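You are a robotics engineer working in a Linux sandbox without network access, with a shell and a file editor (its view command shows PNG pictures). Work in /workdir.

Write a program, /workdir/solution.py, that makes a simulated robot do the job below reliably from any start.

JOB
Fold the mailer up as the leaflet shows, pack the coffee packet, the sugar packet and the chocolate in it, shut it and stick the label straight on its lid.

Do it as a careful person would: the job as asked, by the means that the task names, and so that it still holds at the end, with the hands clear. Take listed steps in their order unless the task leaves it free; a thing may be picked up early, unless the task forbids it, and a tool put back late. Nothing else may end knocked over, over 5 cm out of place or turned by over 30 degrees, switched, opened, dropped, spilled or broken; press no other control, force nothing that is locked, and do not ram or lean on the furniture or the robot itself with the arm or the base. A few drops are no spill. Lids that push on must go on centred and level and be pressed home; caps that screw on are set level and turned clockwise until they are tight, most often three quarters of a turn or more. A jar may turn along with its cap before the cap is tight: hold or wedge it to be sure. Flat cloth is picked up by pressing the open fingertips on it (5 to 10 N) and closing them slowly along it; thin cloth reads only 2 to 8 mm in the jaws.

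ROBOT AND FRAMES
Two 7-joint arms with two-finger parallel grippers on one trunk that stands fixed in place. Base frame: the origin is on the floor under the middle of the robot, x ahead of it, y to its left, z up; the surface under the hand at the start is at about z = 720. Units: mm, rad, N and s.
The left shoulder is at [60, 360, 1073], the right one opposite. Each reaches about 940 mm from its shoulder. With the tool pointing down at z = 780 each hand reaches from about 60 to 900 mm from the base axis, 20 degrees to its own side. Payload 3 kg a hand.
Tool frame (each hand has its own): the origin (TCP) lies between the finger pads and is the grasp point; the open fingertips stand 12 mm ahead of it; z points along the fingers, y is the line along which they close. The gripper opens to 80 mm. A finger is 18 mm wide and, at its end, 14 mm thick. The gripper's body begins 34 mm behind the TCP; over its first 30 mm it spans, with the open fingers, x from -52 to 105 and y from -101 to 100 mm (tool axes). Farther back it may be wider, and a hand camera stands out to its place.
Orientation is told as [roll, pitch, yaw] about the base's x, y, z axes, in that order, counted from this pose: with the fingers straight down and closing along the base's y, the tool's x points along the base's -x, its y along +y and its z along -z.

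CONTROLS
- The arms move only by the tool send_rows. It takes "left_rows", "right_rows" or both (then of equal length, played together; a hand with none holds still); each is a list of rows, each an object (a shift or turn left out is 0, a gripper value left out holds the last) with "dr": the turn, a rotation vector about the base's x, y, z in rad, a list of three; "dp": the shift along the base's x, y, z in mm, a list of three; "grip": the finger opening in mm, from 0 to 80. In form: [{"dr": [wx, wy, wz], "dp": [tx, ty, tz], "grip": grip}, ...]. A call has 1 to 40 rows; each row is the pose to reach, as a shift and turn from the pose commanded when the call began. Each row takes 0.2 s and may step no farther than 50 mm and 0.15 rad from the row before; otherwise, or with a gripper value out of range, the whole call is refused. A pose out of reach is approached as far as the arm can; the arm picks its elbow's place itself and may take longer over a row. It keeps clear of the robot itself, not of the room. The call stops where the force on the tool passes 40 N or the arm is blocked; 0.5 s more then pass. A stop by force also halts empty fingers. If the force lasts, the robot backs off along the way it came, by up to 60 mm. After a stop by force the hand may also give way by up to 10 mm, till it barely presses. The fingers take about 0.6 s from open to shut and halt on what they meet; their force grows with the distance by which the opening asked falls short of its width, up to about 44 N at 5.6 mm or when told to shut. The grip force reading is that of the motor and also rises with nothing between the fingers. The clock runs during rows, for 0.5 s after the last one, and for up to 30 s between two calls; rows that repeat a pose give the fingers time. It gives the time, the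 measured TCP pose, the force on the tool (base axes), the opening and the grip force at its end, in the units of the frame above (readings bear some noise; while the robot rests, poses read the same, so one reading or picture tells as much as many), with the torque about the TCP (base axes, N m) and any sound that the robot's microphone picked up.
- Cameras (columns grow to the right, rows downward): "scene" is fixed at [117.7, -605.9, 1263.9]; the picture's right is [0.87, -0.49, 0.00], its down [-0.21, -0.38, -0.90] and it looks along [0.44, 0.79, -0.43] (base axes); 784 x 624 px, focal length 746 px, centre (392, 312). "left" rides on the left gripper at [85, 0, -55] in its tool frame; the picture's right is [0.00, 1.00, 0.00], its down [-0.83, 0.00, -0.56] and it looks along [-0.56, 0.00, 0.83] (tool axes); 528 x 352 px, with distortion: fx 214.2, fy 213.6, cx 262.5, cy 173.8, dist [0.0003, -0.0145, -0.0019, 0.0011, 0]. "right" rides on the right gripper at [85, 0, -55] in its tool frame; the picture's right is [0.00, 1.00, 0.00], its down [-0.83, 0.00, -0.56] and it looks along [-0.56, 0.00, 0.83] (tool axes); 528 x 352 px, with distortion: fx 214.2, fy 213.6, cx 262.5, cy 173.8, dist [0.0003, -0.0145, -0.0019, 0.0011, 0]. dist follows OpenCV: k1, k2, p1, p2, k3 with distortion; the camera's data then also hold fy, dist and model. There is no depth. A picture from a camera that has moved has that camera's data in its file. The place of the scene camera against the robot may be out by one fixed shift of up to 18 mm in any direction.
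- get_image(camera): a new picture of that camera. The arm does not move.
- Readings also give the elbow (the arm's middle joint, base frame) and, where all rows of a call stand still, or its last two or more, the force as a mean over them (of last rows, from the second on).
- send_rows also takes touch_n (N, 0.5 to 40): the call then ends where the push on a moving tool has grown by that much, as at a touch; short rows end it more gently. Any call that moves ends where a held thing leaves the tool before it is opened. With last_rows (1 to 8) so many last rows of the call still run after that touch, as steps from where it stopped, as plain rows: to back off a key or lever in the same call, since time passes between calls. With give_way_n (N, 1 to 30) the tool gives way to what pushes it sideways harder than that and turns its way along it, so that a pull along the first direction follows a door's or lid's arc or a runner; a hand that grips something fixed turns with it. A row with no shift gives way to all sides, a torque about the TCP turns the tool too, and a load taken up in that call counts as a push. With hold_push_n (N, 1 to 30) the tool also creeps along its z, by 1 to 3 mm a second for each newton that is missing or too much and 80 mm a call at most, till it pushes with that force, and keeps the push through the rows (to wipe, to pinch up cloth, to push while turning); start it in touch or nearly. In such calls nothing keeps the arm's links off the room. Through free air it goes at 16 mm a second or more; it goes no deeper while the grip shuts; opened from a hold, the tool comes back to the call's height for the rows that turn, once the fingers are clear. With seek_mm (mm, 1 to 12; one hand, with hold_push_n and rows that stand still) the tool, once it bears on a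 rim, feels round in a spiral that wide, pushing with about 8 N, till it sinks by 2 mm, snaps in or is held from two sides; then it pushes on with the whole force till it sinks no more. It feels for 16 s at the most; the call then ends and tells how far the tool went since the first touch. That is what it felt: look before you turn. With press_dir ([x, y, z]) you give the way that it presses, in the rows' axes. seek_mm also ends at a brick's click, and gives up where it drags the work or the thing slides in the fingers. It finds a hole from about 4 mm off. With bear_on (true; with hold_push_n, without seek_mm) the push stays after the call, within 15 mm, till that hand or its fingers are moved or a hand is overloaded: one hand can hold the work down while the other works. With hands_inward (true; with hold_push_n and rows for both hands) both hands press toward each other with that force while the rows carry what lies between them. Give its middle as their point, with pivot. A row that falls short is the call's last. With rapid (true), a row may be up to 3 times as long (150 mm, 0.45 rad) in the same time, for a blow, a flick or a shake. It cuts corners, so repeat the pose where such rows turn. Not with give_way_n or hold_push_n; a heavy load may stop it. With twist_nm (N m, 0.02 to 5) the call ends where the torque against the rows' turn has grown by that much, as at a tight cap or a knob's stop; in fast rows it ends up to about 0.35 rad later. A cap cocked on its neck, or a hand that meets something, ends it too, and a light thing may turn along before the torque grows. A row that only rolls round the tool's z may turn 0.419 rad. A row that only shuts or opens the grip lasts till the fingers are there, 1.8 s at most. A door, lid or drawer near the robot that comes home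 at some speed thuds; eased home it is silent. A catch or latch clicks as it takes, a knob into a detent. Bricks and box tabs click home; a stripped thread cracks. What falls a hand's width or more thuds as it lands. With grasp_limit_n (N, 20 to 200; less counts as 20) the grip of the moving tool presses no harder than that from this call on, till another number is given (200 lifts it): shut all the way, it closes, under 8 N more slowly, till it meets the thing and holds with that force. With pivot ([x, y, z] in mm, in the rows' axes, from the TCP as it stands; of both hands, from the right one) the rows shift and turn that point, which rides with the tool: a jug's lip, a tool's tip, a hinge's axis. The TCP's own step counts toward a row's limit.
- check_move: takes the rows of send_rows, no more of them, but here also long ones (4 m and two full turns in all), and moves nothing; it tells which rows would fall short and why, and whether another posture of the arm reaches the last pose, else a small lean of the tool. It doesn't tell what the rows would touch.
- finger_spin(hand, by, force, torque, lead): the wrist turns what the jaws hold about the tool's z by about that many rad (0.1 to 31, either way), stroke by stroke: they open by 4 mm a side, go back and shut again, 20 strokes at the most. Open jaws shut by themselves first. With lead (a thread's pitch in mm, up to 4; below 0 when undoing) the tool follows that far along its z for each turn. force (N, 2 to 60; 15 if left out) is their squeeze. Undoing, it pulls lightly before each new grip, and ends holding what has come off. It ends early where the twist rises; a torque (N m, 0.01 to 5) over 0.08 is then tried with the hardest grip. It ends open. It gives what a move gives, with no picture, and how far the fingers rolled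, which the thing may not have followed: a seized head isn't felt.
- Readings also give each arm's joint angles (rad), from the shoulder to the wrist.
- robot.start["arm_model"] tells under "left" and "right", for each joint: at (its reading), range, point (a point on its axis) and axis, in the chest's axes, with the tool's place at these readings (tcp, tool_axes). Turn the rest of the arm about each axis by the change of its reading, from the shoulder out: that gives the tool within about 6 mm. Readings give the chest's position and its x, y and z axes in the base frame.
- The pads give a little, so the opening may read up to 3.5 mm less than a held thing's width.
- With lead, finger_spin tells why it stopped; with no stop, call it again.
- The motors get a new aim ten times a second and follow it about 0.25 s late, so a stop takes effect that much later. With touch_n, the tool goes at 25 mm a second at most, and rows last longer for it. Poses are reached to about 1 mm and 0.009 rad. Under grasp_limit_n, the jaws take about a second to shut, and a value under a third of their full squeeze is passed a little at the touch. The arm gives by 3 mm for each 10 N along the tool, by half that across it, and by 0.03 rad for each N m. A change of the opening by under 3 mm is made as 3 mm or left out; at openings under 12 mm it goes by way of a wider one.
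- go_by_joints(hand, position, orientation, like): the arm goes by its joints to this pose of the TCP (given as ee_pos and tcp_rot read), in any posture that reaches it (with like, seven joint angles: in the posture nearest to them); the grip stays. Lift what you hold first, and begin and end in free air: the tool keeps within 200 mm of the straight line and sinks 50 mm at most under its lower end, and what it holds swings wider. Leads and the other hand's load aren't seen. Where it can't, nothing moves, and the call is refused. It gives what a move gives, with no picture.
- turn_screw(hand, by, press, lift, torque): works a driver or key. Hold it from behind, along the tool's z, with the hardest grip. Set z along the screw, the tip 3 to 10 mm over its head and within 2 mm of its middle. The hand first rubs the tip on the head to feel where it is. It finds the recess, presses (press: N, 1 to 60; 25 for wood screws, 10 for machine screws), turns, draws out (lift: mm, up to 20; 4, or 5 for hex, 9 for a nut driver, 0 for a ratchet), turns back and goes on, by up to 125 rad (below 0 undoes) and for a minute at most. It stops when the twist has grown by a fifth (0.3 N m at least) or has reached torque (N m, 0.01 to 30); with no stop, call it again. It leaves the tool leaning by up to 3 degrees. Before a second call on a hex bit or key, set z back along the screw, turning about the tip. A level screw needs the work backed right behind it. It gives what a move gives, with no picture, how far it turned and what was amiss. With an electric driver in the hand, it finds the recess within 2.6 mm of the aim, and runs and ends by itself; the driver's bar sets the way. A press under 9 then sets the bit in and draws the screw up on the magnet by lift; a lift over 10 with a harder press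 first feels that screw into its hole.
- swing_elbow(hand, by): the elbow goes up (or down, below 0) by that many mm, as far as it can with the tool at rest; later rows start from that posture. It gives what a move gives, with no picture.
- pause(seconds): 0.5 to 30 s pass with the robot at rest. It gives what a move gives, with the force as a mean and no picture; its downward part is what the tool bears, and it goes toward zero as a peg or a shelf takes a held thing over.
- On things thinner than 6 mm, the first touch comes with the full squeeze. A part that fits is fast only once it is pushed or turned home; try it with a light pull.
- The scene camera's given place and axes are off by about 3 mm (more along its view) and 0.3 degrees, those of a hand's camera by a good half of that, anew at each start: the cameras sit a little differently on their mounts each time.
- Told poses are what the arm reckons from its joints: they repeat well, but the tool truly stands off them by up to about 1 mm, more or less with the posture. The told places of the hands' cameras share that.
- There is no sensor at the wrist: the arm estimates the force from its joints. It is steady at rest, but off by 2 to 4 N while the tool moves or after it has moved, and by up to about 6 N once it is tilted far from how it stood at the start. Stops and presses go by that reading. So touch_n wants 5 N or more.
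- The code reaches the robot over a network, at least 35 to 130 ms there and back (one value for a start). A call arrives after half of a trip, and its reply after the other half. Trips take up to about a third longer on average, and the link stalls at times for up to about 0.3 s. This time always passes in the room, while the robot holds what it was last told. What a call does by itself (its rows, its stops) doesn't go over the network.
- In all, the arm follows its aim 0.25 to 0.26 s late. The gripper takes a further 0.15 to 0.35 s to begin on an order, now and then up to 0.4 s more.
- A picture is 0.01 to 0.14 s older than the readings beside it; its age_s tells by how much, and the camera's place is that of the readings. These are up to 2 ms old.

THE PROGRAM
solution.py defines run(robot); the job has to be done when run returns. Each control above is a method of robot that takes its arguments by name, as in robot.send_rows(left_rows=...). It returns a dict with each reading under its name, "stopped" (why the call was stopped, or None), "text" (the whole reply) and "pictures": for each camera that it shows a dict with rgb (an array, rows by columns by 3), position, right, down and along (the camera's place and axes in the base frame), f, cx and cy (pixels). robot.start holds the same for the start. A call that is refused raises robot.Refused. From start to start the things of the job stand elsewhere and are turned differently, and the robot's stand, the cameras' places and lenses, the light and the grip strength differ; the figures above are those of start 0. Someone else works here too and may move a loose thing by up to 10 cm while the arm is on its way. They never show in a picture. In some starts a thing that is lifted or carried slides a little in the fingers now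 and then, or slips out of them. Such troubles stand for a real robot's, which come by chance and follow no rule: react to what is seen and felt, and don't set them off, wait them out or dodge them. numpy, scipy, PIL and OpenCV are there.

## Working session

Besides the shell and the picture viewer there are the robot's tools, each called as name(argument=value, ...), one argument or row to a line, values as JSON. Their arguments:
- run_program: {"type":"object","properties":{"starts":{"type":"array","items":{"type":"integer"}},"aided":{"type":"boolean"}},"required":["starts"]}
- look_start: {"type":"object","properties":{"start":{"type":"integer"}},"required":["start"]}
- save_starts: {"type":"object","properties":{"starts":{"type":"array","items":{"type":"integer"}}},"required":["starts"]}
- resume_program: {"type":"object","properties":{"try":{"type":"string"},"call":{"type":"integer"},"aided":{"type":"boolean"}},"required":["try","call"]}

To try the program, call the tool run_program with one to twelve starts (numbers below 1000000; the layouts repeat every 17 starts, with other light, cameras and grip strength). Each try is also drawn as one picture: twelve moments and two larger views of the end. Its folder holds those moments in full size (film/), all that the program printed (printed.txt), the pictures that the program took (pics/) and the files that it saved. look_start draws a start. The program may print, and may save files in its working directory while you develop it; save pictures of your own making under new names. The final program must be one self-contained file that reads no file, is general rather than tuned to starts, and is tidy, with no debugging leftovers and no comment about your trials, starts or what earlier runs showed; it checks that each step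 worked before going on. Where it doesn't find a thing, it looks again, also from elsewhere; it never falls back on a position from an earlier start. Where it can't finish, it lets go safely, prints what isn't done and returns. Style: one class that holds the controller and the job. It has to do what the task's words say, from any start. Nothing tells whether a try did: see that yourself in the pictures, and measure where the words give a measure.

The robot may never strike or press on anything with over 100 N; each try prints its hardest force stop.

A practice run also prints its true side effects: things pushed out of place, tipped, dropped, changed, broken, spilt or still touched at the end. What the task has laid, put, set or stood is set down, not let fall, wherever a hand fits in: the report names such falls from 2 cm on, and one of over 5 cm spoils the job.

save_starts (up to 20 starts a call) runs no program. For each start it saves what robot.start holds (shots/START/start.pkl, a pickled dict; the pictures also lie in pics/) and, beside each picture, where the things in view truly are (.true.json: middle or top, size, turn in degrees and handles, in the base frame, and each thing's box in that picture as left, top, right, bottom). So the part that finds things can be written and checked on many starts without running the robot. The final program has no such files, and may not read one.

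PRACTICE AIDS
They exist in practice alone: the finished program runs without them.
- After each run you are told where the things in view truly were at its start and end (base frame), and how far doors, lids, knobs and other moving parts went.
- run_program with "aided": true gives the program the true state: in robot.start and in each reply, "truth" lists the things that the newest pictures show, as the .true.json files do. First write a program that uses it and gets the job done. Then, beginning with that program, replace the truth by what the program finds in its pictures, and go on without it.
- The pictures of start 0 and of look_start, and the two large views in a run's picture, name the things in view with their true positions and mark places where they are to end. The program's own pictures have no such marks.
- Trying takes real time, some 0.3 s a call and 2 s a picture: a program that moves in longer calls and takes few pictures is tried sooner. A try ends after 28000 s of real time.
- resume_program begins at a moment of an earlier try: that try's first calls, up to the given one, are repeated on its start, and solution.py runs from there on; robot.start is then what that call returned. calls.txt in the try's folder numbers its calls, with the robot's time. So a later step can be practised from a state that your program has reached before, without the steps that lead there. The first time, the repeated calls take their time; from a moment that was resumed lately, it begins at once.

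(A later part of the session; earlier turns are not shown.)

```bash
cd /workdir/fin; sed -n 420,920p d_job.py
```

```text
        self.seize(hand, 'side wall', 5, 15)
        self.loaded.add(hand)
        if self.holder:
            self.let_go_of_side_wall()
        self.holder = hand

    def let_go_of_side_wall(self):
        hand, self.holder = self.holder, None
        self.grip(hand, 50)
        self.loaded.discard(hand)
        self.withdraw(hand, shifted(on_side_wall(50), 0, -15, 50), shifted(on_side_wall(50), 150, -10, 130))

    # ------------------------------------------------------------ front and back walls

    def get_under_wing(self):
        """Rock the blank on the table's edge, so that the lid rises and comes down on the left fingers."""
        left = [shifted(under_wing(22), 60, 0, 10), *sweep(under_wing, 22, 60), backed(on_wing(40, 6, 60), 30)]
        work = footprint({}, left=left, right=[shifted(ROCKING, 0, 0, 55), shifted(ON_BASE, 0, 0, 60)])
        self.drag(self.lane(work, [self.edge + 91.5], self.edge + 91.5))
        start = shifted(under_wing(22), 0, -10, 0)
        self.move('left', (np.array([260, 200, 200]), pointing((-0.8, 0, -0.6), -Y), 0), shifted(start, 70, 0, 90))
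        self.tidy_arm('left')
        self.move('right', shifted(ROCKING, 0, 0, 55), shifted(ROCKING, 0, 0, 11))
        self.move('right', shifted(ROCKING, 0, 0, -0.6 * (129 + self.edge - self.place[0])), step=3)
        self.move('left', shifted(start, 60, 0, 10))
        self.move('left', start, step=15)
        self.move('right', shifted(ROCKING, 0, 0, 15), step=3)
        self.move('right', shifted(ROCKING, 0, 0, 55))
        self.move('right', shifted(ON_BASE, 0, 0, 55), shifted(ON_BASE, 0, 0, 27))
        free = self.support('right')
        self.move('right', shifted(ON_BASE, 0, 0, 2), step=2.5, touch_n=30)
        self.bear('right', free + 17 - self.support('right'))
        self.place = self.place - (10, 2, 0)
        resting = {'back': (21, 8), 'lid': (8, 5), 'left wing': (15, 10)}
        if not self.match([resting], ['left']) or self.shape['back'] < 13:
            raise RuntimeError('the fingers missed the lid')

    def start_back_crease(self):
        """Lift the lid off the left fingers' resting place to upright, so that it stays half raised."""
        self.get_under_wing()
        axes, origin = on_table(self.place)
        corner = (self.aim['left'][0] + self.aim['left'][1] @ (FINGER_CORNER * (1, -1, 1)) - origin) @ axes
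        turned, shift = panel_frames(self.shape)['left wing']
        contact = np.clip(((corner - shift) @ turned)[:2] * (-1, 1), (110, 205), (130, 235))

        def lifting(back):
            return under_wing(back, contact + np.interp(back, (22, 100), (0, 1)) * np.array([1, 4]))
        self.move('left', *sweep(lifting, 25, 100, 5))
        self.wait(10)
        last = lifting(32)
        self.withdraw('left', *sweep(lifting, 100, 32, 5), shifted(last, 60, 0, 5), shifted(last, 120, 15, 60))
        self.release('right', upright(0, -10, 130, -90))

    def lid_is_raised(self):
        self.look({'back': (30, 34), 'lid': (2, 8), 'left wing': (6, 12)})
        return self.shape['back'] > 33

    def raise_back_wall(self):
        """Lift lid and back wall past upright, then crease the wall with the other hand."""
        work = footprint(self.shape, left=[*sweep(under_wing, 33, 137), backed(on_wing(40, 6, 60), 30)],
                         right=[upright(238, 10, 14)])
        self.tow(self.lane(work, np.arange(max(395, self.edge + 90), 496, 10), 445))
        start = under_wing(self.shape['back'] - 10)
        self.approach('left', shifted(start, 120, 15, 60), shifted(start, 70, 10, 20), start)
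        bent = {'back': (132, 15), 'lid': (5, 10), 'left wing': (8, 10),
                'left back ear': (-5, 10), 'right back ear': (-3, 10)}
        self.press('right', 238, 10, leaning(), force=18)
        self.move('left', *sweep(under_wing, self.shape['back'] - 5, 137, 5))
        self.release('right')
        self.look(bent, hands=['right'])
        if self.shape['back'] < 119:
            raise RuntimeError('the lid has not come over')
        start = behind_back_wall(125)
        self.move('right', shifted(start, 130, 30, 90), shifted(start, 0, 15, 60), start)
        self.move('right', behind_back_wall(161), step=2)
        self.loaded.add('right')
        self.wait(15)
        self.move('right', start, step=4)
        self.loaded.discard('right')
        self.withdraw('right', shifted(start, 0, 15, 60), shifted(start, 190, 0, 90))
        self.look(bent, hands=['right'])
        self.press('right', 238, 10, leaning(), force=18)
        self.withdraw('left', *sweep(under_wing, 137, 72, 5), shifted(under_wing(72), 120, 15, 60))
        self.release('right')
        self.shape['back'] = 88

    def back_wall_stands(self):
        self.look({**self.near(50, 'back'), **self.near(10, 'lid', 'left wing', 'left back ear', 'right back ear')})
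        return self.shape['back'] > 70

    def tip_blank(self):
        """Push the lid over until the blank lies on it and the front wall stands in the air."""
        start = self.shape['back'] - self.shape['base'] + 0.7 * self.shape['lid'] + 15
        self.move('left', shifted(before_lid(start), 20, 0, 55), before_lid(start))
        self.withdraw('left', *sweep(before_lid, start, 18, 4), upright(150, 250, 300, 0, 0))

    def blank_is_tipped(self):
        tipped = self.shape['back'] - 16
        self.shape.update({'left back ear': -2, 'right back ear': -5})
        self.look({'base': (tipped, 25), 'back': (tipped, 25), 'lift': (1, 3), 'lid': (0, 8)})
        return self.shape['base'] > 45

    def raise_front_wall(self):
        hand = 'right' if self.place[1] > 0 else 'left'
        self.hold(hand, self.ear_room(OTHER[hand]))

    def front_wall_stands(self):
        if self.holder:
            self.look({'back': (72, 25), **self.near(8, 'lid', 'left wing', 'left back ear', 'right back ear')})
        else:
            self.look({**self.near(90, 'base'), **self.near(25, 'back'), 'front': (30, 50), 'lift': (1, 3)})
        return self.holder is not None

    # ------------------------------------------------------------ ears

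    def prepare(self, hand, work):
        """Let the other hand hold the mailer where this one has room, and look at it."""
        self.hold(OTHER[hand], work)
        self.look({**self.near(12, 'back'),
                   **self.near(6, 'lid', f'{hand} wing', f'{hand} back ear', f'{hand} front ear')})

    def turn_wing_back(self, hand):
        """Bend a wing out of the way of the work in front of it."""
        self.prepare(hand, self.ear_room(hand))
        back, wing = self.shape['back'], min(0, self.shape[f'{hand} wing'])
        pose = on_wing(back, wing, 80)
        self.approach(hand, shifted(backed(pose, 60), 40, 0, 20), backed(pose, 60), pose)
        self.grip(hand, 5)
        self.move(hand, *sweep(lambda b: on_wing(b, wing), back, 86, 4), *sweep(lambda w: on_wing(86, w), wing, -100))
        self.wait(8)
        self.move(hand, *sweep(lambda w: on_wing(86, w), -100, -56))
        self.grip(hand, 40)
        clear = backed(on_wing(86, -56, 40), 60)
        self.withdraw(hand, clear, shifted(clear, 80, -60, 30))

    def wing_is_back(self, hand):
        self.look({'back': (80, 20), 'lid': (0, 8), f'{hand} wing': (-40, 50), **self.near(8, f'{hand} back ear')})
        return self.shape[f'{hand} wing'] < -35

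    def fold_ears(self, hand):
        """Push the back ear and the front ear well past square, so that they spring back to about square."""
        for name, behind in ((f'{hand} back ear', lambda ear: behind_back_ear(ear, self.shape['back'])),
                             (f'{hand} front ear', behind_front_ear)):
            if self.shape[name] < EAR_ANGLE:
                first = self.shape[name] - 16
                near = backed(behind(first), 65)
                self.approach(hand, shifted(near, 0, 60, 90), near, behind(first))
                self.move(hand, *sweep(behind, first, 145))
                self.wait(10)
                self.move(hand, *sweep(behind, 145, 68), shifted(behind(68), 40, -10, 90))
        self.withdraw(hand)

    def ears_are_folded(self, hand):
        ears = {f'{hand} back ear': (60, 70), f'{hand} front ear': (60, 70)}
        self.look({'back': (76, 18), 'lid': (0, 6), **ears})
        return min(self.shape[name] for name in ears) > EAR_ANGLE

    # ------------------------------------------------------------ side walls

    def raise_flap(self, hand):
        """Tilt the mailer back so that the flat side flap comes down on the fingers, and crease the flap."""
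        holder = OTHER[hand]
        self.prepare(hand, self.flap_room(hand))
        lift = max(-2, self.pose(holder)[0][2] - TABLE - on_front_wall()[0][2])
        self.move(holder, *sweep(lambda tilt: on_front_wall(tilt, lift=lift), 0, 30, 4.5))
        pose = beside_flap(lift)
        self.approach(hand, shifted(pose, 50, 0, 120), shifted(pose, 30, 0, 60), shifted(pose, 24, 0, 3))
        self.move(hand, pose, step=15)
        self.move(holder, *sweep(lambda tilt: on_front_wall(tilt, lift=lift + 1), 30, 0, 4.5))
        self.bear(holder, 15)
        self.move(hand, *sweep(under_flap, 24, 98, 6))
        self.wait(3)
        last = under_flap(35)
        self.withdraw(hand, *sweep(under_flap, 98, 35, 6), shifted(last, 60, 0, 25), shifted(last, 70, 0, 150))

    def flap_is_up(self, hand):
        self.look({f'{hand} outer wall': (36, 40), f'{hand} wall top': (4, 8), f'{hand} inner wall': (2, 6),
                   **self.near(15, 'back'), **self.near(6, 'lid', f'{hand} back ear', f'{hand} front ear')})
        return self.shape[f'{hand} outer wall'] > 28

    def stand_back_wall_up(self, hand):
        first = self.shape['back'] - 12
        self.withdraw(hand, shifted(behind_tuck(first), 200, 0, 50), behind_tuck(first),
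                      *sweep(behind_tuck, first, 88, 4), *[behind_tuck(88)] * 2, *sweep(behind_tuck, 88, 72, 6),
                      shifted(behind_tuck(72), 0, 0, 50), shifted(behind_tuck(72), 220, -80, 50))

    def back_wall_is_square(self, hand):
        self.look({'back': (82, 14), 'lid': (0, 6), **self.near(8, f'{hand} outer wall', f'{hand} back ear')})
        return self.shape['back'] > 80

    def straddle_side_wall(self, hand):
        """Roll the flap over the ears and come down astride it; one that has been rolled before is taken from above."""
        first = self.shape[f'{hand} outer wall'] - 11
        far = shifted(under_flap(first), 70, 0, 150)
        if self.shape[f'{hand} inner wall'] < 14:
            self.approach(hand, far, shifted(under_flap(first), 60, 0, 20), under_flap(first))
            self.move(hand, *sweep(under_flap, first, 88, 6))
            way = [from_side(118, 115, 50, 0, 0), *sweep(over_side_wall, 0, 60, 5)]
        else:
            way = sweep(lambda x: astride_side_wall(x, np.interp(x, (110, 135), (62, 46)), 50, 80), 180, 112, 5)
            self.approach(hand, far, shifted(way[0], 70, 0, 40), way[0])
        self.move(hand, *way, *sweep(lambda pitch: astride_side_wall(110.5, 62, pitch, 54), 52, 90, 5.5),
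                  *sweep(lambda z: astride_side_wall(110.5, z, 90, np.interp(z, (36, 62), (42, 54))), 62, 36, 4))

    def pinch_side_wall(self, hand):
        """Shut the jaws on the rolled wall, rocking them where its tabs catch on the base."""
        for _ in range(3):
            self.move(hand, *[astride_side_wall(110, 36, pitch, 28) for pitch in (92, 94, 96)], grasp_limit_n=200)
            self.move(hand, *[astride_side_wall(109.5, 36, 96, 18, 0)] * 5)
            for pitch in (90, 84, 80):
                self.move(hand, *[astride_side_wall(109.5, 36, pitch, max(10, self.width(hand) - 2), 0)] * 2)
                if self.width(hand) < 11:
                    return
            self.grip(hand, 28)

    def roll_side_wall(self, hand):
        """Roll the flap over the ears, pinch it flat and push it down until its tabs click."""
        self.clicks = 0
        if self.place[0] < 440:
            self.prepare(hand, self.roll_room(hand))
        if self.shape['back'] < 85:
            self.attempt(self.stand_back_wall_up, self.back_wall_is_square, hand)
        self.straddle_side_wall(hand)
        self.loaded.add(hand)
        self.pinch_side_wall(hand)
        for z in (36, 33, 30, 28, 26, 24, 22):
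            if self.clicks or self.support(hand) > 28:
                break
            self.move(hand, *[opened(astride_side_wall(109.3, z, 90, 10), None)] * 2, grasp_limit_n=20)
        eased = opened(astride_side_wall(109.3, 35, 90, 10), None)
        self.move(hand, eased, eased)
        self.release(hand, shifted(eased, 100, 0, 110))

    def side_wall_is_locked(self, hand):
        names = [f'{hand} {part}' for part in ('outer wall', 'wall top', 'inner wall', 'back ear', 'front ear')]
        locked = dict(zip(names, ((90, 4), (75, 4), (105, 4), (90, 2), (90, 2))))
        sprung = dict(zip(names, ((48, 14), (38, 4), (45, 45), (82, 8), (86, 4))))
        guesses = [locked] if self.clicks >= 2 else [locked, sprung]
        self.look(*[{'back': (86, 8), 'lid': (0, 6), **guess} for guess in guesses])
        return self.shape[names[0]] > 80

    def fold_side_walls(self):
        for hand in ('right', 'left'):
            self.attempt(self.raise_flap, self.flap_is_up, hand)
            self.attempt(self.roll_side_wall, self.side_wall_is_locked, hand)
            self.shape[f'{hand} outer wall'] = 90

    def leave_open_box(self):
        """Put the box in front of both arms and let go of it."""
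        work = footprint(self.shape)
        places = [(470, y, -90) for y in range(-100, 101, 10)]
        self.hold(self.holder, work, self.best_place(work, places, (470, 0, -90)))
        self.release(self.holder, shifted(on_front_wall(opening=50), 150, 0, 130))
        self.look(self.near(6, 'back', 'lid', 'left wing', 'right wing'))

    # ------------------------------------------------------------ packing

    def pull_clear(self, middle):
        """Drag a packet under the fingertips toward the free table on the left of the box."""
        way = (self.in_base('left', BESIDE_BOX)[0] - middle) * (1, 1, 0)
        left = -on_table(self.place)[0] @ X
        pose = middle + TIP * Z, pointing(-Z - left / 4, left), 16
        self.travel('left', shifted(self.aim['left'], 0, 0, 50), shifted(pose, 0, 0, 80))
        self.travel('left', shifted(pose, 0, 0, -12), step=4, touch_n=6)
        self.bear('left', 5)
        self.travel('left', opened(shifted(self.aim['left'], *way * min(1, 110 / np.linalg.norm(way))), None), step=10)
        self.loaded.discard('left')
        self.travel('left', shifted(self.aim['left'], 0, 0, 100))

    def pick_up(self, name):
        """Take a packet by its long sides; one that has fallen on its edge is taken by its faces."""
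        _, width, height = SIZES[name]

        def gripping(middle, yaw, up=70, opening=80):
            along = turn(wrapped(yaw - 163, 180) * Z + 163 * Z) @ X
            return middle + 8 * along + (TIP - PINCH + up) * Z, pointing(-Z, along), opening
        found = self.home_in('left', name, gripping)
        pose = gripping(*found, 0, width + 12)
        if distances(hand_points(pose), self.place, BOX).min() > 5:
            self.travel('left', *[shifted(pose, 0, 0, 45)] * 3)
            self.travel('left', pose, step=5, touch_n=8)
        if self.aim['left'][0][2] > pose[0][2] + 5:
            self.pull_clear(found[0])
            raise RuntimeError(f'the {name} lies too close to something')
        self.seize('left', name, height - 5, width + 4, force=20)
        self.carrier = 'left'
        self.travel('left', gripping(*found, 110, None))

    def put_in_box(self, name):
        (_, width, height), (x, lean) = SIZES[name], PACKETS[name]
        self.pick_up(name)
        reach = TIP + height - PINCH  # from the TCP down to the packet's underside
        z = 8 + reach * cos(lean) + width / 2 * sin(abs(lean)) if lean else 43.5
        pose = np.array([x + reach * sin(lean), -4, z]), leaning(lean, 0, -90), None
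        self.move('left', (BESIDE_BOX[0], pose[1], None))
        self.look(self.near(6, 'back', 'lid'), hands=['right'])
        self.move('left', shifted(pose, 0, -8, 125 - z), shifted(pose, 0, 0, 50))
        self.move('left', pose, step=5, touch_n=8)
        self.grip('left', self.width('left') + 7)
        self.carrier = None
        self.move('left', opened(shifted(pose, 0, -8, 125 - z), None))

    def is_packed(self, name):
        self.move('left', upright(0, -25, 160, -90))
        picture = self.picture('left')
        self.move('left', shifted(BESIDE_BOX, 0, 0, 30))
        inside = placed(box_points([(-96, 96), (-65, 65), (22, 22)], 3), on_table(self.place))
        share = likeness_at(picture, name, inside).mean()
        return share * 192 * 130 > 0.3 * SIZES[name][0] * SIZES[name][1]

    def pack(self, name):
        self.attempt(self.put_in_box, self.is_packed, name, tries=8)

    # ------------------------------------------------------------ shutting

    def fold_wing(self, hand):
        """Push a wing well past square, and farther still if it has been pushed before."""
        self.steady(OTHER[hand])
        first = self.shape[f'{hand} wing'] - 13
        start, last = behind_wing(first), np.interp(first, (0, 60), (154, 160))
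        self.approach(hand, shifted(start, 110, -60, 110), shifted(start, 20, 10, 70), start)
        self.move(hand, *sweep(behind_wing, first, last))
        self.wait(10)
        self.withdraw(hand, *sweep(behind_wing, last, 65), shifted(behind_wing(65), 60, -30, 70))

    def wing_is_in(self, hand):
        self.look({f'{hand} wing': (30, 90), 'back': (90, 4), 'lid': (0, 10)})
        return self.shape[f'{hand} wing'] > 83

    def fold_tuck(self):
        self.steady('left')
        lid, first = self.shape['lid'] + self.shape['back'] - 90, max(0, self.shape['tuck'])
        pose = on_tuck(first, lid, 50)
        self.move('right', shifted(backed(pose, 75), 160, -60, 0))
        self.approach('right', backed(pose, 75), backed(pose, 50), pose)
        self.seize('right', 'tuck flap', 0.8, 7)
        self.move('right', *sweep(lambda tuck: on_tuck(tuck, np.interp(tuck, (first, 100), (lid, -10))), first, 114, 7))
        self.wait(8)
        self.move('right', *sweep(lambda tuck: on_tuck(tuck, np.interp(tuck, (70, 114), (0, -10))), 114, 70, 7))
        self.grip('right', 40)
        self.move('right', backed(on_tuck(70, 0, 40), 55))
        self.let_go_of_side_wall()

    def tuck_is_bent(self):
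        self.look({'tuck': (45, 55), 'back': (90, 4), 'lid': (0, 12)}, hands=['left'])
        return self.shape['tuck'] > 50

    def swing_lid_down(self):
        """Take the lid by the tuck's crease, bend the tuck in and lead it down behind the front wall."""
        lid, tuck = self.shape['lid'] + self.shape['back'] - 90, self.shape['tuck']
        bending = [(0, tuck - 8, 48, -25, 20), (6, 95, 42, -25, 8), (10, 112, 38, -28, 0)]
        pressing = [(0, 68, 23, 46), (4, 70, 10, 80), (10, 88, 0, 80)]
        start = astride_tuck(lid, *blend(bending, 0))
        self.move('right', backed(start, 50))
        self.move('right', start, step=15)
        self.move('right', *[astride_tuck(lid, *blend(bending, k)) for k in range(11)],
                  *sweep(lambda angle: astride_tuck(angle, 112, 38, np.interp(angle, (0, 68), (-28, -45))), lid, 68, 4),
                  *[on_lid(*blend(pressing, k)) for k in range(11)])

    def close_lid(self):
        if self.shape['lid'] < 45:
            self.swing_lid_down()
        else:
            self.move('right', shifted(on_lid(88), 0, 0, 120), shifted(on_lid(self.shape['lid']), 0, 0, 10))
        self.move('right', on_lid(92), step=1, touch_n=10)
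        self.wait(8)
        self.move('right', shifted(on_lid(90), 0, 0, 30), step=10)
        self.withdraw('right', shifted(on_lid(90), 0, 0, 120))

    def lid_is_shut(self):
        """An open box has much the outline of a shut one, so the coffee packet must be out of sight, too."""
        self.shape.update({'back': 90, 'tuck': 90, 'left wing': 90, 'right wing': 90})
        pictures = self.look({'lid': (90, 4)}, {'lid': (60, 24)})
        top = placed(box_points([(-92, 92), (-62, 62), (LID, LID)], 2), on_table(self.place))
        if max(np.percentile(likeness_at(picture, 'coffee packet', top), 98) for picture in pictures) > 0.45:
            self.look({'lid': (30, 36), 'tuck': (70, 20)})
        return self.shape['lid'] > 81

    def shut(self):
        self.withdraw('left')
        self.look(self.near(8, 'back', 'lid', 'left wing', 'right wing'))
        for hand in HANDS:
            self.attempt(self.fold_wing, self.wing_is_in, hand)
        self.attempt(self.fold_tuck, self.tuck_is_bent)
        self.attempt(self.close_lid, self.lid_is_shut)

    # ------------------------------------------------------------ labelling

    def peel_label(self):
        """Hook up the end of the label that stands out from the feeder, pinch it and peel the label off."""
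        def over(middle, yaw, pose=upright(0, -20, 100)):
            axes = turn((wrapped(yaw + 90, 180) - 90) * Z)
            return middle + axes @ pose[0], axes @ pose[1], pose[2]

        def follow(*points, step):
            self.travel('right', *[over(*found, at_label(*point)) for point in points], step=step)
        found = self.home_in('right', 'label', over)
        follow((-45, 60, 52, 56), step=45)
        self.tidy_arm('right')
        follow((-52, 30, 52, 56), (-52, 8, 52, 56), step=15)
        follow(*[(-52, 8, 52, 30)] * 4, (-44.5, 8, 52, 30), (-42.5, 26, 52, 30), step=4)
        self.grip('right', 0, grasp_limit_n=200)
        follow((-38, 50, 56), (-20, 85, 60), (5, 125, 62), step=5)

    def holds_label(self):
        self.grip('right', 0, grasp_limit_n=200)
        return self.width('right') > 0.05

    def lay_label(self):
        """Set the label's far end on the lid, lower the rest, and slide the jaws off while the left hand pins it."""
        if not self.holds_label():
            self.attempt(self.peel_label, self.holds_label)
        before = self.place
        self.look({}, hands=['left'])
        if np.all(np.abs(self.place - before) < (10, 10, 3)):
            self.place = before
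        self.cross('right', self.in_base('right', holding_label(52, up=120, pitch=62)))
        self.move('right', holding_label(52, up=50))
        self.move('right', holding_label(52, up=8), step=10)
        lowering = [holding_label(*point) for point in ((52, 98, -2), (40, 97), (28, 96), (16, 96), (9, 95.5))]
        self.move('right', *lowering, step=4)
        pin = np.array([-LABEL_OFFSET, 46, LID + 2 + TIP]), leaning(0, 20, 90), 36
        self.approach('left', shifted(pin, 170, 30, 130), backed(pin, 60), shifted(pin, 0, 0, 10))
        self.move('left', shifted(pin, 0, 0, -4), step=2, touch_n=6)
        self.bear('left', 5)
        loose = opened(shifted(lowering[-1], *-7 * lowering[-1][1][:, 1]), 14)
        self.move('right', *[loose] * 6)
        self.move('right', shifted(loose, 0, -30, 0), step=2)
        self.release('left', shifted(pin, 170, 30, 130))
        self.withdraw('right', opened(holding_label(10, 130, 100, 75), 14))

    def label_on_lid(self):
        """The label's X, Y and skew on the lid, if it lies there."""
        found = []
        for picture in self.look({}):
            clarity, middle, yaw = fit_block(picture, 'label', SIZES['label'], LID)
            axes, origin = on_table(self.place)
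            x, y, _ = (middle - origin) @ axes
            if clarity > CLEAR and abs(x) < 100 and abs(y) < 60:
                found.append((x, y, wrapped(yaw - self.place[2], 180)))
        return tuple(np.mean(found, 0)) if found else None

    def stick_label(self):
        """Lay the label on the lid and dab it down from its far end to its near end."""
        self.attempt(self.lay_label, self.label_on_lid)
        x, y, skew = self.label_on_lid()
        for along in (45, 15, -15, -45):
            pose = upright(x, y + along, LID + 2 + TIP, -90, 36)
            self.move('right', shifted(pose, 0, 0, 40), shifted(pose, 0, 0, 8))
            self.move('right', shifted(pose, 0, 0, -4), step=2, touch_n=6)
            self.move('right', shifted(pose, 0, 0, 15))
        self.withdraw('right', shifted(pose, 0, 0, 100))
        if abs(skew) > 8 or not self.lid_is_shut():
            raise RuntimeError('the label is askew or the lid has come up')

    # ------------------------------------------------------------ the job

    def raise_back(self):
        self.attempt(self.start_back_crease, self.lid_is_raised)
        self.attempt(self.raise_back_wall, self.back_wall_stands)

    def raise_front(self):
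        self.attempt(self.tip_blank, self.blank_is_tipped)
        self.attempt(self.raise_front_wall, self.front_wall_stands)

    def turn_ears_in(self):
        for hand in (OTHER[self.holder], self.holder):
            self.attempt(self.turn_wing_back, self.wing_is_back, hand)
            self.attempt(self.fold_ears, self.ears_are_folded, hand)

    def steps(self):
        """(what it does, method, arguments) for each step in its order."""
        return [('find the things', self.survey),
                ('raise the back wall', self.raise_back),
                ('raise the front wall', self.raise_front),
                ('turn the ears in', self.turn_ears_in),
                ('fold the side walls', self.fold_side_walls),
                ('set the box down', self.leave_open_box),
                *[(f'pack the {name}', self.pack, name) for name in PACKETS],
                ('shut the lid', self.shut),
                ('stick the label on', self.stick_label)]

    def run(self):
        steps = self.steps()
        for k, (_, method, *arguments) in enumerate(steps):
            try:
                method(*arguments)
            except (RuntimeError, self.robot.Refused) as error:
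                self.let_go()
                print(f'Stopped: {error}. Not done: {", ".join(step[0] for step in steps[k:])}.')
                return
        print('The mailer is folded, packed, shut and labelled.')

    def let_go(self):
        for hand in sorted(HANDS, key=lambda hand: hand == self.holder):
            try:
                self.back_off(hand)
            except (RuntimeError, self.robot.Refused) as error:
                print(f'The {hand} hand could not get clear: {error}.')
```

```bash
cd /workdir/fin; cat a_geo.py; cat z_dev.py; cat ../dev/x7.py
```

```text
"""Fold a roll-end mailer, pack three packets in it, shut it and label its lid.

Units are mm, N and degrees. The mailer frame lies on the table under the middle of the
mailer's base, with X to its right and Y toward its lid. A tool pose is (position, axes,
opening). Poses at the mailer are written for its right side; the left hand mirrors them.
"""
import re
from contextlib import suppress

import cv2
import numpy as np
from scipy.optimize import minimize
from scipy.spatial.transform import Rotation

TABLE = 720.0
HANDS = ('left', 'right')
OTHER = {'left': 'right', 'right': 'left'}
SIDE = {'left': -1, 'right': 1}
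X, Y, Z = np.eye(3)
DOWN = np.diag([-1.0, 1.0, -1.0])
ROOM = 20  # wanted between the work and other things
TIP = 12.2  # from the TCP to the fingertips
FINGER_CORNER = np.array([9, -14, TIP])  # a corner of the shut fingers, in tool axes
WRIST = 207  # from the TCP back to the wrist
SHOULDERS = {'left': (60, 360, 1073), 'right': (60, -360, 1073)}
CRAMPED = 310  # a wrist comes no nearer to its shoulder
HAND_PARTS = (((-32, 32), (-102, 102), (-100, -34)),  # body
              ((-55, -32), (-20, 20), (-82, -46)),  # plug
              ((75, 116), (-17, 17), (-82, -48)),  # camera
              ((-44, 44), (-44, 44), (-160, -100)),  # flange
              ((-54, 54), (-54, 54), (-265, -160)))  # wrist


# ---------------------------------------------------------------- geometry

def unit(vector):
    return np.asarray(vector, float) / np.linalg.norm(vector)


def sin(degrees):
    return np.sin(np.radians(degrees))


def cos(degrees):
    return np.cos(np.radians(degrees))


def turn(rotation_vector):
    return Rotation.from_rotvec(np.radians(rotation_vector)).as_matrix()


def wrapped(degrees, period=360):
    return (degrees + period / 2) % period - period / 2


def blend(table, key):
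    """Interpolate the other columns of a table at a value of its first."""
    keys, *columns = np.array(table, float).T
    return [np.interp(key, keys, column) for column in columns]


def on_table(place):
    """Axes and origin of the frame that lies at (x, y, yaw) on the table."""
    return turn(place[2] * Z), np.array([place[0], place[1], TABLE])


def placed(points, frame):
    return np.asarray(points, float) @ frame[0].T + frame[1]


def along_outline(polygon, spacing):
    """Points spread along a counter-clockwise polygon, and the outward normals at them."""
    points, normals = [], []
    for a, b in zip(polygon, np.roll(polygon, -1, 0)):
        count = max(1, round(np.linalg.norm(b - a) / spacing))
        points += [(*a + (b - a) * (k + 0.5) / count, 0) for k in range(count)]
        normals += [np.cross(unit([*b - a, 0]), Z)] * count
    return np.array(points), np.array(normals)


def box_points(spans, spacing=25):
    axes = [np.linspace(low, high, int((high - low) / spacing) + 2) for low, high in spans]
    return np.stack(np.meshgrid(*axes), -1).reshape(-1, len(spans))


def hand_boxes(opening):
    finger = (opening / 2, opening / 2 + 14)
    return HAND_PARTS + tuple(((-9, 9), span, (-34, TIP)) for span in (finger, (-finger[1], -finger[0])))


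def hand_points(pose, spacing=25):
    points = np.vstack([box_points(box, spacing) for box in hand_boxes(pose[2])])
    return points @ pose[1].T + pose[0]


# ---------------------------------------------------------------- the mailer

def blank_panels():
    """name -> (parent, point on the crease, direction away from the crease, flat outline)."""
    middle = [('base', None, (0, 69), (0, -1), [(108.3, -69), (108.3, 69)]),
              ('front', 'base', (0, -69), (0, -1), [(6, -133), (10, -141.5), (105, -141.5), (105, -69)]),
              ('back', 'base', (0, 69), (0, 1), [(105, 69), (105, 142)]),
              ('lid', 'back', (0, 142), (0, 1), [(96.7, 142), (96.7, 276.6)]),
              ('tuck', 'lid', (0, 276.6), (0, 1), [(91.5, 276.6), (91.5, 328), (78, 342)])]
    sides = [('front ear', 'front', [(105, -139), (145, -137), (169, -124), (169, -72), (105, -72)]),
             ('back ear', 'back', [(105, 72), (169, 72), (169, 124), (145, 137), (105, 139)]),
             ('wing', 'lid', [(96.7, 145), (120, 152), (140, 171), (159, 200), (159, 246), (96.7, 269)]),
             ('outer wall', 'base', [(108.3, -69), (181.2, -69), (181.2, 69), (108.3, 69)]),
             ('wall top', 'outer wall', [(181.2, -65.5), (188.1, -65.5), (188.1, 65.5), (181.2, 65.5)]),
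             ('inner wall', 'wall top', [(188.1, -65.5), (259, -63), (259, 63), (188.1, 65.5)])]
    panels = {name: (parent, (*crease, 0), (*away, 0), np.array(half + [(-x, y) for x, y in half[::-1]]))
              for name, parent, crease, away, half in middle}
    for hand, side in SIDE.items():
        for name, parent, outline in sides:
            panels[f'{hand} {name}'] = (parent if parent in panels else f'{hand} {parent}',
                                        (side * outline[0][0], 0, 0), (side, 0, 0),
                                        np.array(outline)[::side] * (side, 1))
    return panels


PANELS = blank_panels()


def panel_frames(shape):
    """name -> frame that takes a panel from the flat blank into the mailer frame.

    A shape gives the angles of the creases; that of the base is its tilt about the back crease,
    and 'lift' is how far that crease is off the table."""
    frames = {None: (np.eye(3), (1.5 + shape.get('lift', 0)) * Z)}
    for name, (parent, crease, away, _) in PANELS.items():
        fold = turn(np.cross(away, Z) * shape.get(name, 0))
        frames[name] = frames[parent][0] @ fold, placed(crease - fold @ crease, frames[parent])
    del frames[None]
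    return frames


def spot(shape, panel, point):
    return placed(point, panel_frames(shape)[panel])


def outline_points(shape, spacing=20):
    return np.vstack([placed(along_outline(PANELS[name][3], spacing)[0], frame)
                      for name, frame in panel_frames(shape).items()])


# ---------------------------------------------------------------- tool poses

def pointing(fingers, camera):
    """Tool axes with the fingers along one direction and the camera toward another."""
    z = unit(fingers)
    x = unit(camera - z * np.dot(camera, z))
    return np.c_[x, np.cross(z, x), z]


def leaning(right=0, back=0, camera=0):
    """Tool axes with the wrist leaning toward X and Y, and the camera at an angle from X."""
    return turn((-back, right, 0)) @ turn(camera * Z) @ pointing(-Z, X)


def upright(x, y, z, camera=0, opening=80):
    return np.array([x, y, z], float), leaning(camera=camera), opening


def shifted(pose, *offset):
    return pose[0] + offset, pose[1], pose[2]


def backed(pose, distance):
    return shifted(pose, *-distance * pose[1][:, 2])


def opened(pose, opening):
    return pose[0], pose[1], opening


def mirrored(pose, hand):
    side = SIDE[hand]
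    return pose[0] * (side, 1, 1), pose[1] * [[side], [1], [1]] * (1, side, 1), pose[2]


def sweep(pose_at, start, end, step=9):
    return [pose_at(value) for value in np.linspace(start, end, int(abs(end - start) / step) + 2)]


def touching(shape, panel, point, axes, opening=0):
    """The pose whose leading fingertip corner lies on the outer face of a panel."""
    frame = panel_frames(shape)[panel]
    reach = opening / 2 + 14
    corners = np.array([(x, y, TIP) for x in (-9, 9) for y in (-reach, reach)]) @ axes.T
    lead = corners @ frame[0][:, 2]
    weights = np.exp((lead - lead.max()) / 2)
    return placed((*point, -1.5), frame) - weights @ corners / weights.sum(), axes, opening


def under_wing(back, contact=None):
    """Shut fingers under the wing, lifting lid and back wall to an angle; `contact` is their point on the wing."""
    pitch, skew, lag, x, y, lid = blend([(22, 9, 10, 20, 121, 222, 8), (40, 2, 8, 24, 121, 222, 11),
                                         (50, -2, 8, 22, 121, 222, 10), (65, -20, 10, 14, 113, 222, 7),
                                         (80, -32, 4, 3, 107, 211, 5), (140, -35, 0, 0, 107, 181, 8)], back)
    x, y = (x, y) if contact is None else contact
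    frames = panel_frames({'back': back, 'lid': lid, 'right wing': 0.6 * (x - 94)})
    axes = frames['lid'][0] @ turn(skew * Z) @ pointing((-cos(pitch), 0, -sin(pitch)), Z) @ turn(lag * Z)
    return placed((x, y, -1.5), frames['right wing']) - axes @ FINGER_CORNER, axes, 0


def behind_back_wall(back):
    return touching({'back': back}, 'back', (20, 124), leaning(0, 18, 90), 60)


def before_lid(angle):
    """Shut fingers on the lid's inner face, pushing it over backward."""
    return upright(20, 69 + 250 * cos(angle) - 15.5 * sin(angle), 13.5 + 250 * sin(angle) + 2 * cos(angle), 0, 0)


def on_front_wall(tilt=0, wall=90, lift=0, opening=0):
    """Jaws on the top of the front wall."""
    frame = panel_frames({'base': tilt, 'front': wall, 'lift': lift})['front']
    return placed((75, -123, 0), frame), turn((90 - wall - tilt) * X) @ leaning(10), opening


def on_side_wall(opening=0):
    return np.array([104.7, -42, 60]), leaning(0, -18, -90), opening


def on_wing(back, wing, opening=5):
    frame = panel_frames({'back': back, 'right wing': wing})['right wing']
    return placed((140, 230, 0), frame), frame[0] @ pointing((-sin(28), -cos(28), 0), X), opening


def behind_back_ear(ear, back):
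    *lean, height, wall = blend([(-22, 35, -8, -10, 49, back), (30, 27, -9, -40, 48, 88), (90, 20, -14, -85, 50, 82),
                                 (125, 20.7, -16.7, -104, 48.7, 70), (142, 21, -18, -113, 48, 70)], ear)
    return touching({'back': wall, 'right back ear': ear}, 'right back ear', (157, 69 + height), leaning(*lean))


def behind_front_ear(ear):
    *lean, height = blend([(-14, 5, 0, -85, 43), (70, 3, 0, -95, 46), (145, 10, 0, -100, 48)], ear)
    return touching({'front': 90, 'right front ear': ear}, 'right front ear', (155, -69 - height), leaning(*lean))


def behind_wing(wing):
    *lean, height = blend([(-66, 14, 14, 20, 88), (-20, 18, 12, 0, 85), (40, 20, -6, -40, 85),
                           (90, 12, -16, -85, 85), (155, 0, -24, -90, 85)], wing)
    return touching({'back': 89, 'right wing': wing}, 'right wing', (148.7, 142 + height), leaning(*lean))


def from_side(x, z, pitch, opening, across, y=-25):
    """Fingers pointing inward and down, with the tip's point `across` outward of their middle on (x, z)."""
    axes = pointing((-cos(pitch), 0, -sin(pitch)), -Y)
    return np.array([x, y, z]) - TIP * axes[:, 2] - across * np.array([sin(pitch), 0, -cos(pitch)]), axes, opening


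def under_flap(angle):
    """Shut fingers under the side flap, lifting it to an angle."""
    radius, depth, pitch = blend([(20, 134, 15, 58), (40, 130, 6, 50), (50, 128, 1.5, 50), (90, 122, 1.5, 50)], angle)
    return from_side(108.3 + radius * cos(angle) + depth * sin(angle),
                     1.5 + radius * sin(angle) - depth * cos(angle), pitch, 0, -14, -30)


def beside_flap(lift):
    """Shut fingers under the end of the flat side flap while the base is tilted back."""
    return from_side(248, 31 + lift, 58, 0, -14, -30)


def over_side_wall(angle):
    """One finger rolls the inner wall over the top while the other opens to stay outside."""
    opening = np.interp(angle, (10, 55), (0, 54))
    return from_side(105 - 42 * sin(angle) + 4 * cos(angle), 76 + 42 * cos(angle) + 3 * sin(angle),
                     50, opening, -opening / 2)


def astride_side_wall(x, z, pitch, gap, opening=None):
    """Jaws `gap` apart astride the rolled wall, the outer fingertip on (x, z)."""
    return opened(from_side(x, z, pitch, gap, gap / 2), gap if opening is None else opening)


def behind_tuck(back):
    """Shut fingers behind the top of the upright lid."""
    return upright(*spot({'back': back}, 'tuck', (50, 342, 0)) + (0, 9, -4), -90, 0)


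def on_tuck(tuck, lid, opening=0):
    frame = panel_frames({'back': 90, 'lid': lid, 'tuck': tuck})['tuck']
    return placed((56, 320.6, 0), frame) + Z, frame[0] @ pointing(-Y, X), opening


def astride_tuck(lid, tuck, radius, slant, slack=0):
    """Jaws astride the tuck's crease: one fingertip on the tuck, the other on the lid."""
    contact = radius * np.array([0, cos(tuck), sin(tuck)]) + 1.5 * np.array([0, sin(tuck), -cos(tuck)])
    fingers, across = -np.array([0, cos(slant), sin(slant)]), np.array([0, sin(slant), -cos(slant)])
    opening = (contact[2] + 1.5) / cos(slant) + slack
    frame = panel_frames({'back': 90, 'lid': lid})['lid']
    position = contact + across * opening / 2 - TIP * fingers + 276.6 * Y
    return placed(position, frame), frame[0] @ pointing(fingers, X), opening


def on_lid(lid, lean=0, opening=80):
    """The rear finger presses on the lid."""
    axes = leaning(0, -lean)
    point = spot({'back': 90, 'lid': lid}, 'lid', (0, 246, -1.5))
    return point - axes @ (0, -opening / 2, TIP), axes, opening


def at_label(ahead, up, pitch=52, opening=0):
    """Jaws that point down at a label's near end, in a frame on the label's middle."""
    return np.array([0.0, ahead, up]), pointing((0, cos(pitch), -sin(pitch)), X), opening


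def holding_label(angle, radius=98, up=0, pitch=40):
    """Jaws on the label's near end, which they swing down about its far end on the lid."""
    tips = at_label(-radius * cos(angle), radius * sin(angle), pitch)
    return shifted(backed(tips, TIP), LABEL_OFFSET, 59, LID + 2 + up)


VIEW = np.array([215.0, -10, 290]), leaning(18), 80
ROCKING = upright(0, -138, 15, -90)  # fingertips on the rim of the flat front wall
ON_BASE = np.array([0, -20, 17.0]), turn(20 * Z) @ leaning(0, -17, -90), 80  # leaning away from the rising lid
BESIDE_BOX = upright(310, -20, 140, -90)
SURVEY = {'left': (np.array([500.0, 370, 1020]), DOWN, 80), 'right': (np.array([480.0, -320, 1020]), DOWN, 80)}
BOARD, FEEDER, LID = 8, 75, 74  # their heights
BOX = (220, 142, LID)
PINCH = 8.5  # how far down a packet's sides the fingertips reach
PACKETS = {'coffee packet': (56, -15), 'sugar packet': (-58, 15), 'chocolate': (-2, 0)}  # X in the box, hand's lean
SIZES = {'coffee packet': (110, 52, 20), 'sugar packet': (90, 48, 18), 'chocolate': (100, 45, 17),
         'label': (76, 114, 0)}
LABEL_OFFSET = 19  # to the right of the lid's middle, as the leaflet shows
UPRIGHT = {'base': 0, 'lift': 0, 'front': 90}  # the mailer as a hand holds it by its front wall
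CLEAR = 0.4  # a packet or label that shows this clearly is there
EAR_ANGLE = 72  # an ear that stands in this far fits under the side wall


# ================================================================ development harness
import pickle, base64, traceback
np.set_printoptions(suppress=True, linewidth=220, precision=1)
TN = {n: 'mailer ' + {'front': 'front wall', 'back': 'back wall', 'tuck': 'tuck flap'}.get(n, n.replace('wing', 'lid wing')) for n in PANELS if n != 'base'}
MID = {'front': ((0, -69), (0, -105.2)), 'back': ((0, 69), (0, 105.6)), 'lid': ((0, 142), (0, 209.4)), 'tuck': ((0, 276.6), (0, 309.8))}
for _h, _s in SIDE.items():
    for _n, _p, _c in (('front ear', (105, -106.3), None), ('back ear', (105, 106.3), None), ('wing', (96.7, 207.8), None), ('outer wall', (108.3, 0), (145, 0)), ('wall top', (181.2, 0), (184.8, 0)), ('inner wall', (188.1, 0), (224.1, 0))):
        MID[_h + ' ' + _n] = ((_s * _p[0], _p[1]), _c and (_s * _c[0], _c[1]))
def fit_truth(T, place, shape):
    from scipy.optimize import least_squares
    seen = {k: T[n]['now'] for k, n in TN.items() if n in T}
    free = [k for k in ['base', 'lift', 'back', 'lid', 'front'] + [h + n for h in HANDS for n in (' outer wall', ' wall top')] if k not in seen]
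    if place is None: place = np.array([450., 0, -90])
    if len(seen) < 2: return None, seen, seen, 0
    x0 = np.r_[place, 0, [shape.get(k, 0) for k in free]]
    def res(x):
        F = panel_frames({**seen, **dict(zip(free, x[4:]))}); G = on_table(x[:3]); Rr = turn(x[3] * Y); r = []
        def w(p, f): return placed(placed((*p, 0), f) @ Rr.T, G)
        if 'mailer' in T: r += list(w((0, 0), F['base']) - T['mailer']['centre'] - 0.3 * Z)
        for k in seen:
            t = T[TN[k]]; r += list(w(MID[k][0], F[k]) - t['pivot'] - 0.3 * Z)
            if MID[k][1]: r += list(w(MID[k][1], F[k]) - t['centre'] - 0.3 * Z)
            r += list(60 * (G[0] @ Rr @ F[k][0] @ np.cross(PANELS[k][2], Z) - t['axis']))
        return np.r_[r, (x - x0) * 0.003]
    f = least_squares(res, x0, max_nfev=40); sd = np.sqrt(np.diag(np.linalg.inv(f.jac.T @ f.jac)))
    known = {**seen, **{k: v for k, v, e in zip(free, f.x[4:], sd[4:]) if e < 2.5}}
    return f.x[:3], known, known, f.x[3]
SKIP = ('send', 'travel', 'move', 'approach', 'grip', 'wait', 'travel_both', 'withdraw', 'release', 'press', 'bear', 'seize'); STRICT = False
def short(n): return ''.join(w[0] for w in n.split()).upper() if ' ' in n else n
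class Counting:
    def __init__(s, robot, calls, pics): s.r = robot; s.calls = calls; s.pics = pics; s.Refused = robot.Refused; s.start = robot.start
    def __getattr__(s, k):
        f = getattr(s.r, k)
        def g(**kw):
            out = f(**kw); s.calls += 1; return out
        return g
class Dev(MailerJob):
    KEEP = ('aim', 'loaded', 'place', 'shape', 'edge', 'obstacles', 'arms', 'true_shape', 'mounting', 'holder', 'carrier')
    def __init__(s, robot, saved=None):
        super().__init__(Counting(robot, saved['calls'] if saved else 0, 0)); s.true_shape = {}; s.log = []; s.marks = {}; s.first = 0; s.tag = ''; s.T = {}; s.P = {}
        s.aided = 'truth' in robot.start; s.out = open('dev.txt', 'w')
        if saved:
            s.__dict__.update(saved['state']); s.first = saved['step']
            if isinstance(s.obstacles, list): s.obstacles = dict(zip(['counter', 'feeder', 'board', 'rim of the board', *PACKETS], s.obstacles))
    def say(s, *a, loud=False):
        print(*a, file=s.out, flush=True)
        if loud: print(*a)
    def shot(s, c):
        r = s.robot.get_image(camera=c); p = r['pictures'][c]
        if c != 'scene': s.P[c] = {**{k: v for k, v in p.items() if k != 'rgb'}, 'call': s.robot.calls, 'png': cv2.imencode('.png', p['rgb'])[1].tobytes()}
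        for t in r.get('truth', ()): s.T[t['name']] = t
        return p
    def see(s, tag, *names, cams=('scene',)):
        s.T = {}; s.P = {}
        for c in cams: cv2.imwrite('see_%s_%s.png' % (tag, c), s.shot(c)['rgb'][:, :, ::-1])
        place, seen, _, roll = fit_truth(s.T, s.place, {**s.true_shape, **s.shape}); s.true_shape.update(seen)
        s.say(' see', tag, 'c%d' % s.robot.calls, place, 'roll%.0f' % roll, *['%s=%.0f' % (short(k), seen[k]) for k in names if k in seen], *[np.round(s.state[h + '_contact_force']).astype(int) for h in HANDS], loud=True)
    def picture(s, h): return remounted(prepared(s.shot(h)), s.mounting[h])
    def record(s, kind, **kw):
        s.log.append(dict(kind=kind, tag=s.tag, poses={h: s.pose(h) for h in HANDS}, mounting=s.mounting, pics=s.P, T=s.T, call=s.robot.calls, **kw))
    def match(s, guesses, hands):
        guess = {k: v for g in guesses for k, v in g.items()}
        s.T = {}; s.P = {}; prior = s.place.copy(), dict(s.shape); name = next(f.name for f in traceback.extract_stack()[-2::-1] if f.name != 'look'); pics = None
        try: pics = super().match(guesses, hands); return pics
        finally:
            place, seen, roll = None, {}, 0
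            if s.aided:
                s.shot('scene'); place, seen, _, roll = fit_truth(s.T, s.place, {**s.true_shape, **s.shape}); s.true_shape.update(seen)
            s.record('look', name=name, holder=s.holder, hands=list(s.P), guess=guess, guesses=guesses, place=prior[0], shape=prior[1], got=(s.place.copy(), dict(s.shape)), true_place=place, true_shape=dict(s.true_shape), seen=seen, roll=roll)
            st, w = agreement(pics, s.place, s.shape) if pics else (np.zeros(1), np.zeros(1)); q = np.sum((st > 0.35) * w) / (w.sum() + 20)
            err = s.place - place if place is not None else np.zeros(3); d = {k: s.shape[k] - seen.get(k, s.shape[k]) for k in guess}
            bad = np.any(np.abs(err) > (4, 4.5, 1.5)) or any(abs(v) > 9 for v in d.values()) or q < 0.55
            s.say(' %s c%d' % (name[:14], s.robot.calls), s.place.round().astype(int), 'e%s' % err if s.aided else '', 'q%.2f' % q,
                  ' '.join('%s=%.0f' % (short(k), s.shape[k]) + ('(%.0f)' % seen[k] if abs(d[k]) > 2.5 else '') for k in guess if guess[k][1] > 10 or abs(d[k]) > 2.5), loud=bad)
    def find(s, name):
        s.T = {}; s.P = {}; m, yaw = super().find(name); s.record('thing', name=name, got=(m, yaw)); t = s.T.get(name)
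        err = np.r_[m - t['centre'] - SIZES[name][2] / 2 * Z, wrapped(yaw - t['yaw'], 180)] if t else np.zeros(4)
        s.say(' find', name, m, 'e%s' % err, loud=np.abs(err).max() > 12); return m, yaw
    def label_on_lid(s):
        r = super().label_on_lid(); s.say(' label', r and np.array(r)); return r
    def survey(s):
        super().survey(); s.say(' edge', s.edge, 'end', s.obstacles['counter'][0][1] + 500, 'mount', *s.mounting.values())
    def attempt(s, step, check, *a, **kw):
        def loud_step(*a):
            try: step(*a)
            except RuntimeError as e:
                s.say('  TROUBLE c%d' % s.robot.calls, str(e)[:110], [(f.name, f.lineno) for f in traceback.extract_tb(e.__traceback__) if f.name not in SKIP][1:], loud=True)
                if STRICT: raise KeyError(str(e))
                raise
        def loud_check(*a):
            r = check(*a)
            if not r:
                s.say('  CHECK c%d' % s.robot.calls, check.__name__, a, loud=True)
                if STRICT: raise KeyError('check')
            return r
        super().attempt(loud_step, loud_check, *a, **kw)
    def send(s, paths, resume=2, **kw):
        if resume < 2: s.say("   RESUME c%d" % s.robot.calls, s.state["stopped"][:70], loud=True)
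        for h, path in paths.items():
            prev = s.aim[h][0]; g = s.width(h)
            for p, R, gg in path:
                g = g if gg is None else gg; P = hand_points((p, R, g), 300); z = P[:, 2] - TABLE
                if z[:40].min() < 2 or (z[40:].min() < 2 and np.linalg.norm(p - prev) > 3.3 and not kw and h not in s.loaded and p[2] < prev[2]): raise RuntimeError('GUARD %s %s %.1f' % (h, p, z.min()))
                prev = p
        for h, path in paths.items():
            if abs(lean_and_yaw(path[-1][1], h)[3] - lean_and_yaw(s.aim[h][1], h)[3]) > 200: print('   SPIN', h)
        from scipy.spatial import cKDTree
        n = max(map(len, paths.values())); gap = 99
        for k in range(n):
            q = [opened(paths[h][min(k, len(paths[h]) - 1)] if h in paths else s.aim[h], s.width(h)) for h in HANDS]
            if np.linalg.norm(q[0][0] - q[1][0]) < 420: gap = min(gap, cKDTree(hand_points(q[0], 12)).query(hand_points(q[1], 12), distance_upper_bound=30)[0].min())
        where = '%s:%d' % next((f.name, f.lineno) for f in traceback.extract_stack()[::-1] if f.name not in SKIP)
        if gap < 12: s.say('   HANDGAP %.0f' % gap, where, loud=gap < 4)
        try: super().send(paths, resume, **kw)
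        finally:
            s.log.append(dict(kind='move', where=where, call=s.robot.calls, hands=list(paths), place=None if s.place is None else s.place.copy(), **{k: v for k, v in s.state.items() if k not in ('pictures', 'truth', 'arm_model')}))
            for l in s.state['text'].split('\n'):
                if 'heard' in l: s.say('  ', l[:60], where, loud='click' not in l)
                if 'leant' in l: s.say('   LEANT c%d' % s.robot.calls, l[4:16], l[-5:], where, loud=True)
                if 'out of reach' in l: s.say('   SHORT', l[:5], l[l.find('can:') + 4:][:110], where, loud=True)
    def go(s, last=99):
        try:
            for k, (_, method, *a) in enumerate(s.steps()):
                if s.first <= k <= last:
                    s.marks[k] = dict(step=k, calls=s.robot.calls, state=pickle.loads(pickle.dumps({a: getattr(s, a) for a in s.KEEP})))
                    s.tag = k; s.say('#%d c%d' % (k, s.robot.calls)); method(*a)
            s.marks[min(last, k) + 1] = dict(step=min(last, k) + 1, calls=s.robot.calls, state={a: getattr(s, a) for a in s.KEEP}); s.say('DONE', loud=True)
        except (RuntimeError, KeyError, s.robot.Refused) as e:
            s.say('FAIL #%s' % s.tag, str(e)[:150], [(f.name, f.lineno) for f in traceback.extract_tb(e.__traceback__) if f.name not in SKIP][1:], loud=True)
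            s.T = {}; s.P = {}; [s.shot(c) for c in ('left', 'right', 'scene')]; s.record('fail')
            if not STRICT: s.let_go()
        finally:
            pickle.dump(s.log, open('log.pkl', 'wb')); pickle.dump(s.marks, open('marks.pkl', 'wb'))
def exp(self):
    def where(tag):
        self.T={}; cv2.imwrite('see_%s.png'%tag,self.shot('scene')['rgb'][:,:,::-1])
        self.say(tag,'t%.1f'%self.state['time'],self.pose('left')[0],'w%.1f'%self.width('left'),*['%s %s'%(n[:5],np.array(self.T[n]['centre'])) for n in ('order board','sugar packet','chocolate') if n in self.T],(self.state.get('stopped') or '')[:60],loud=True)
    self.carrier='left'; where('a')
    self.travel('left', opened(shifted(self.aim['left'],0,0,110),None)); where('b')
    try: self.move('left', (BESIDE_BOX[0], leaning(15,0,-90), None))
    except RuntimeError as e: self.say(e)
    where('c')
    for k in range(3): self.wait(0.4); where('d%d'%k)
    self.back_off('left'); where('e')
Dev.steps=lambda s:[('x',lambda:exp(s))]*8
```

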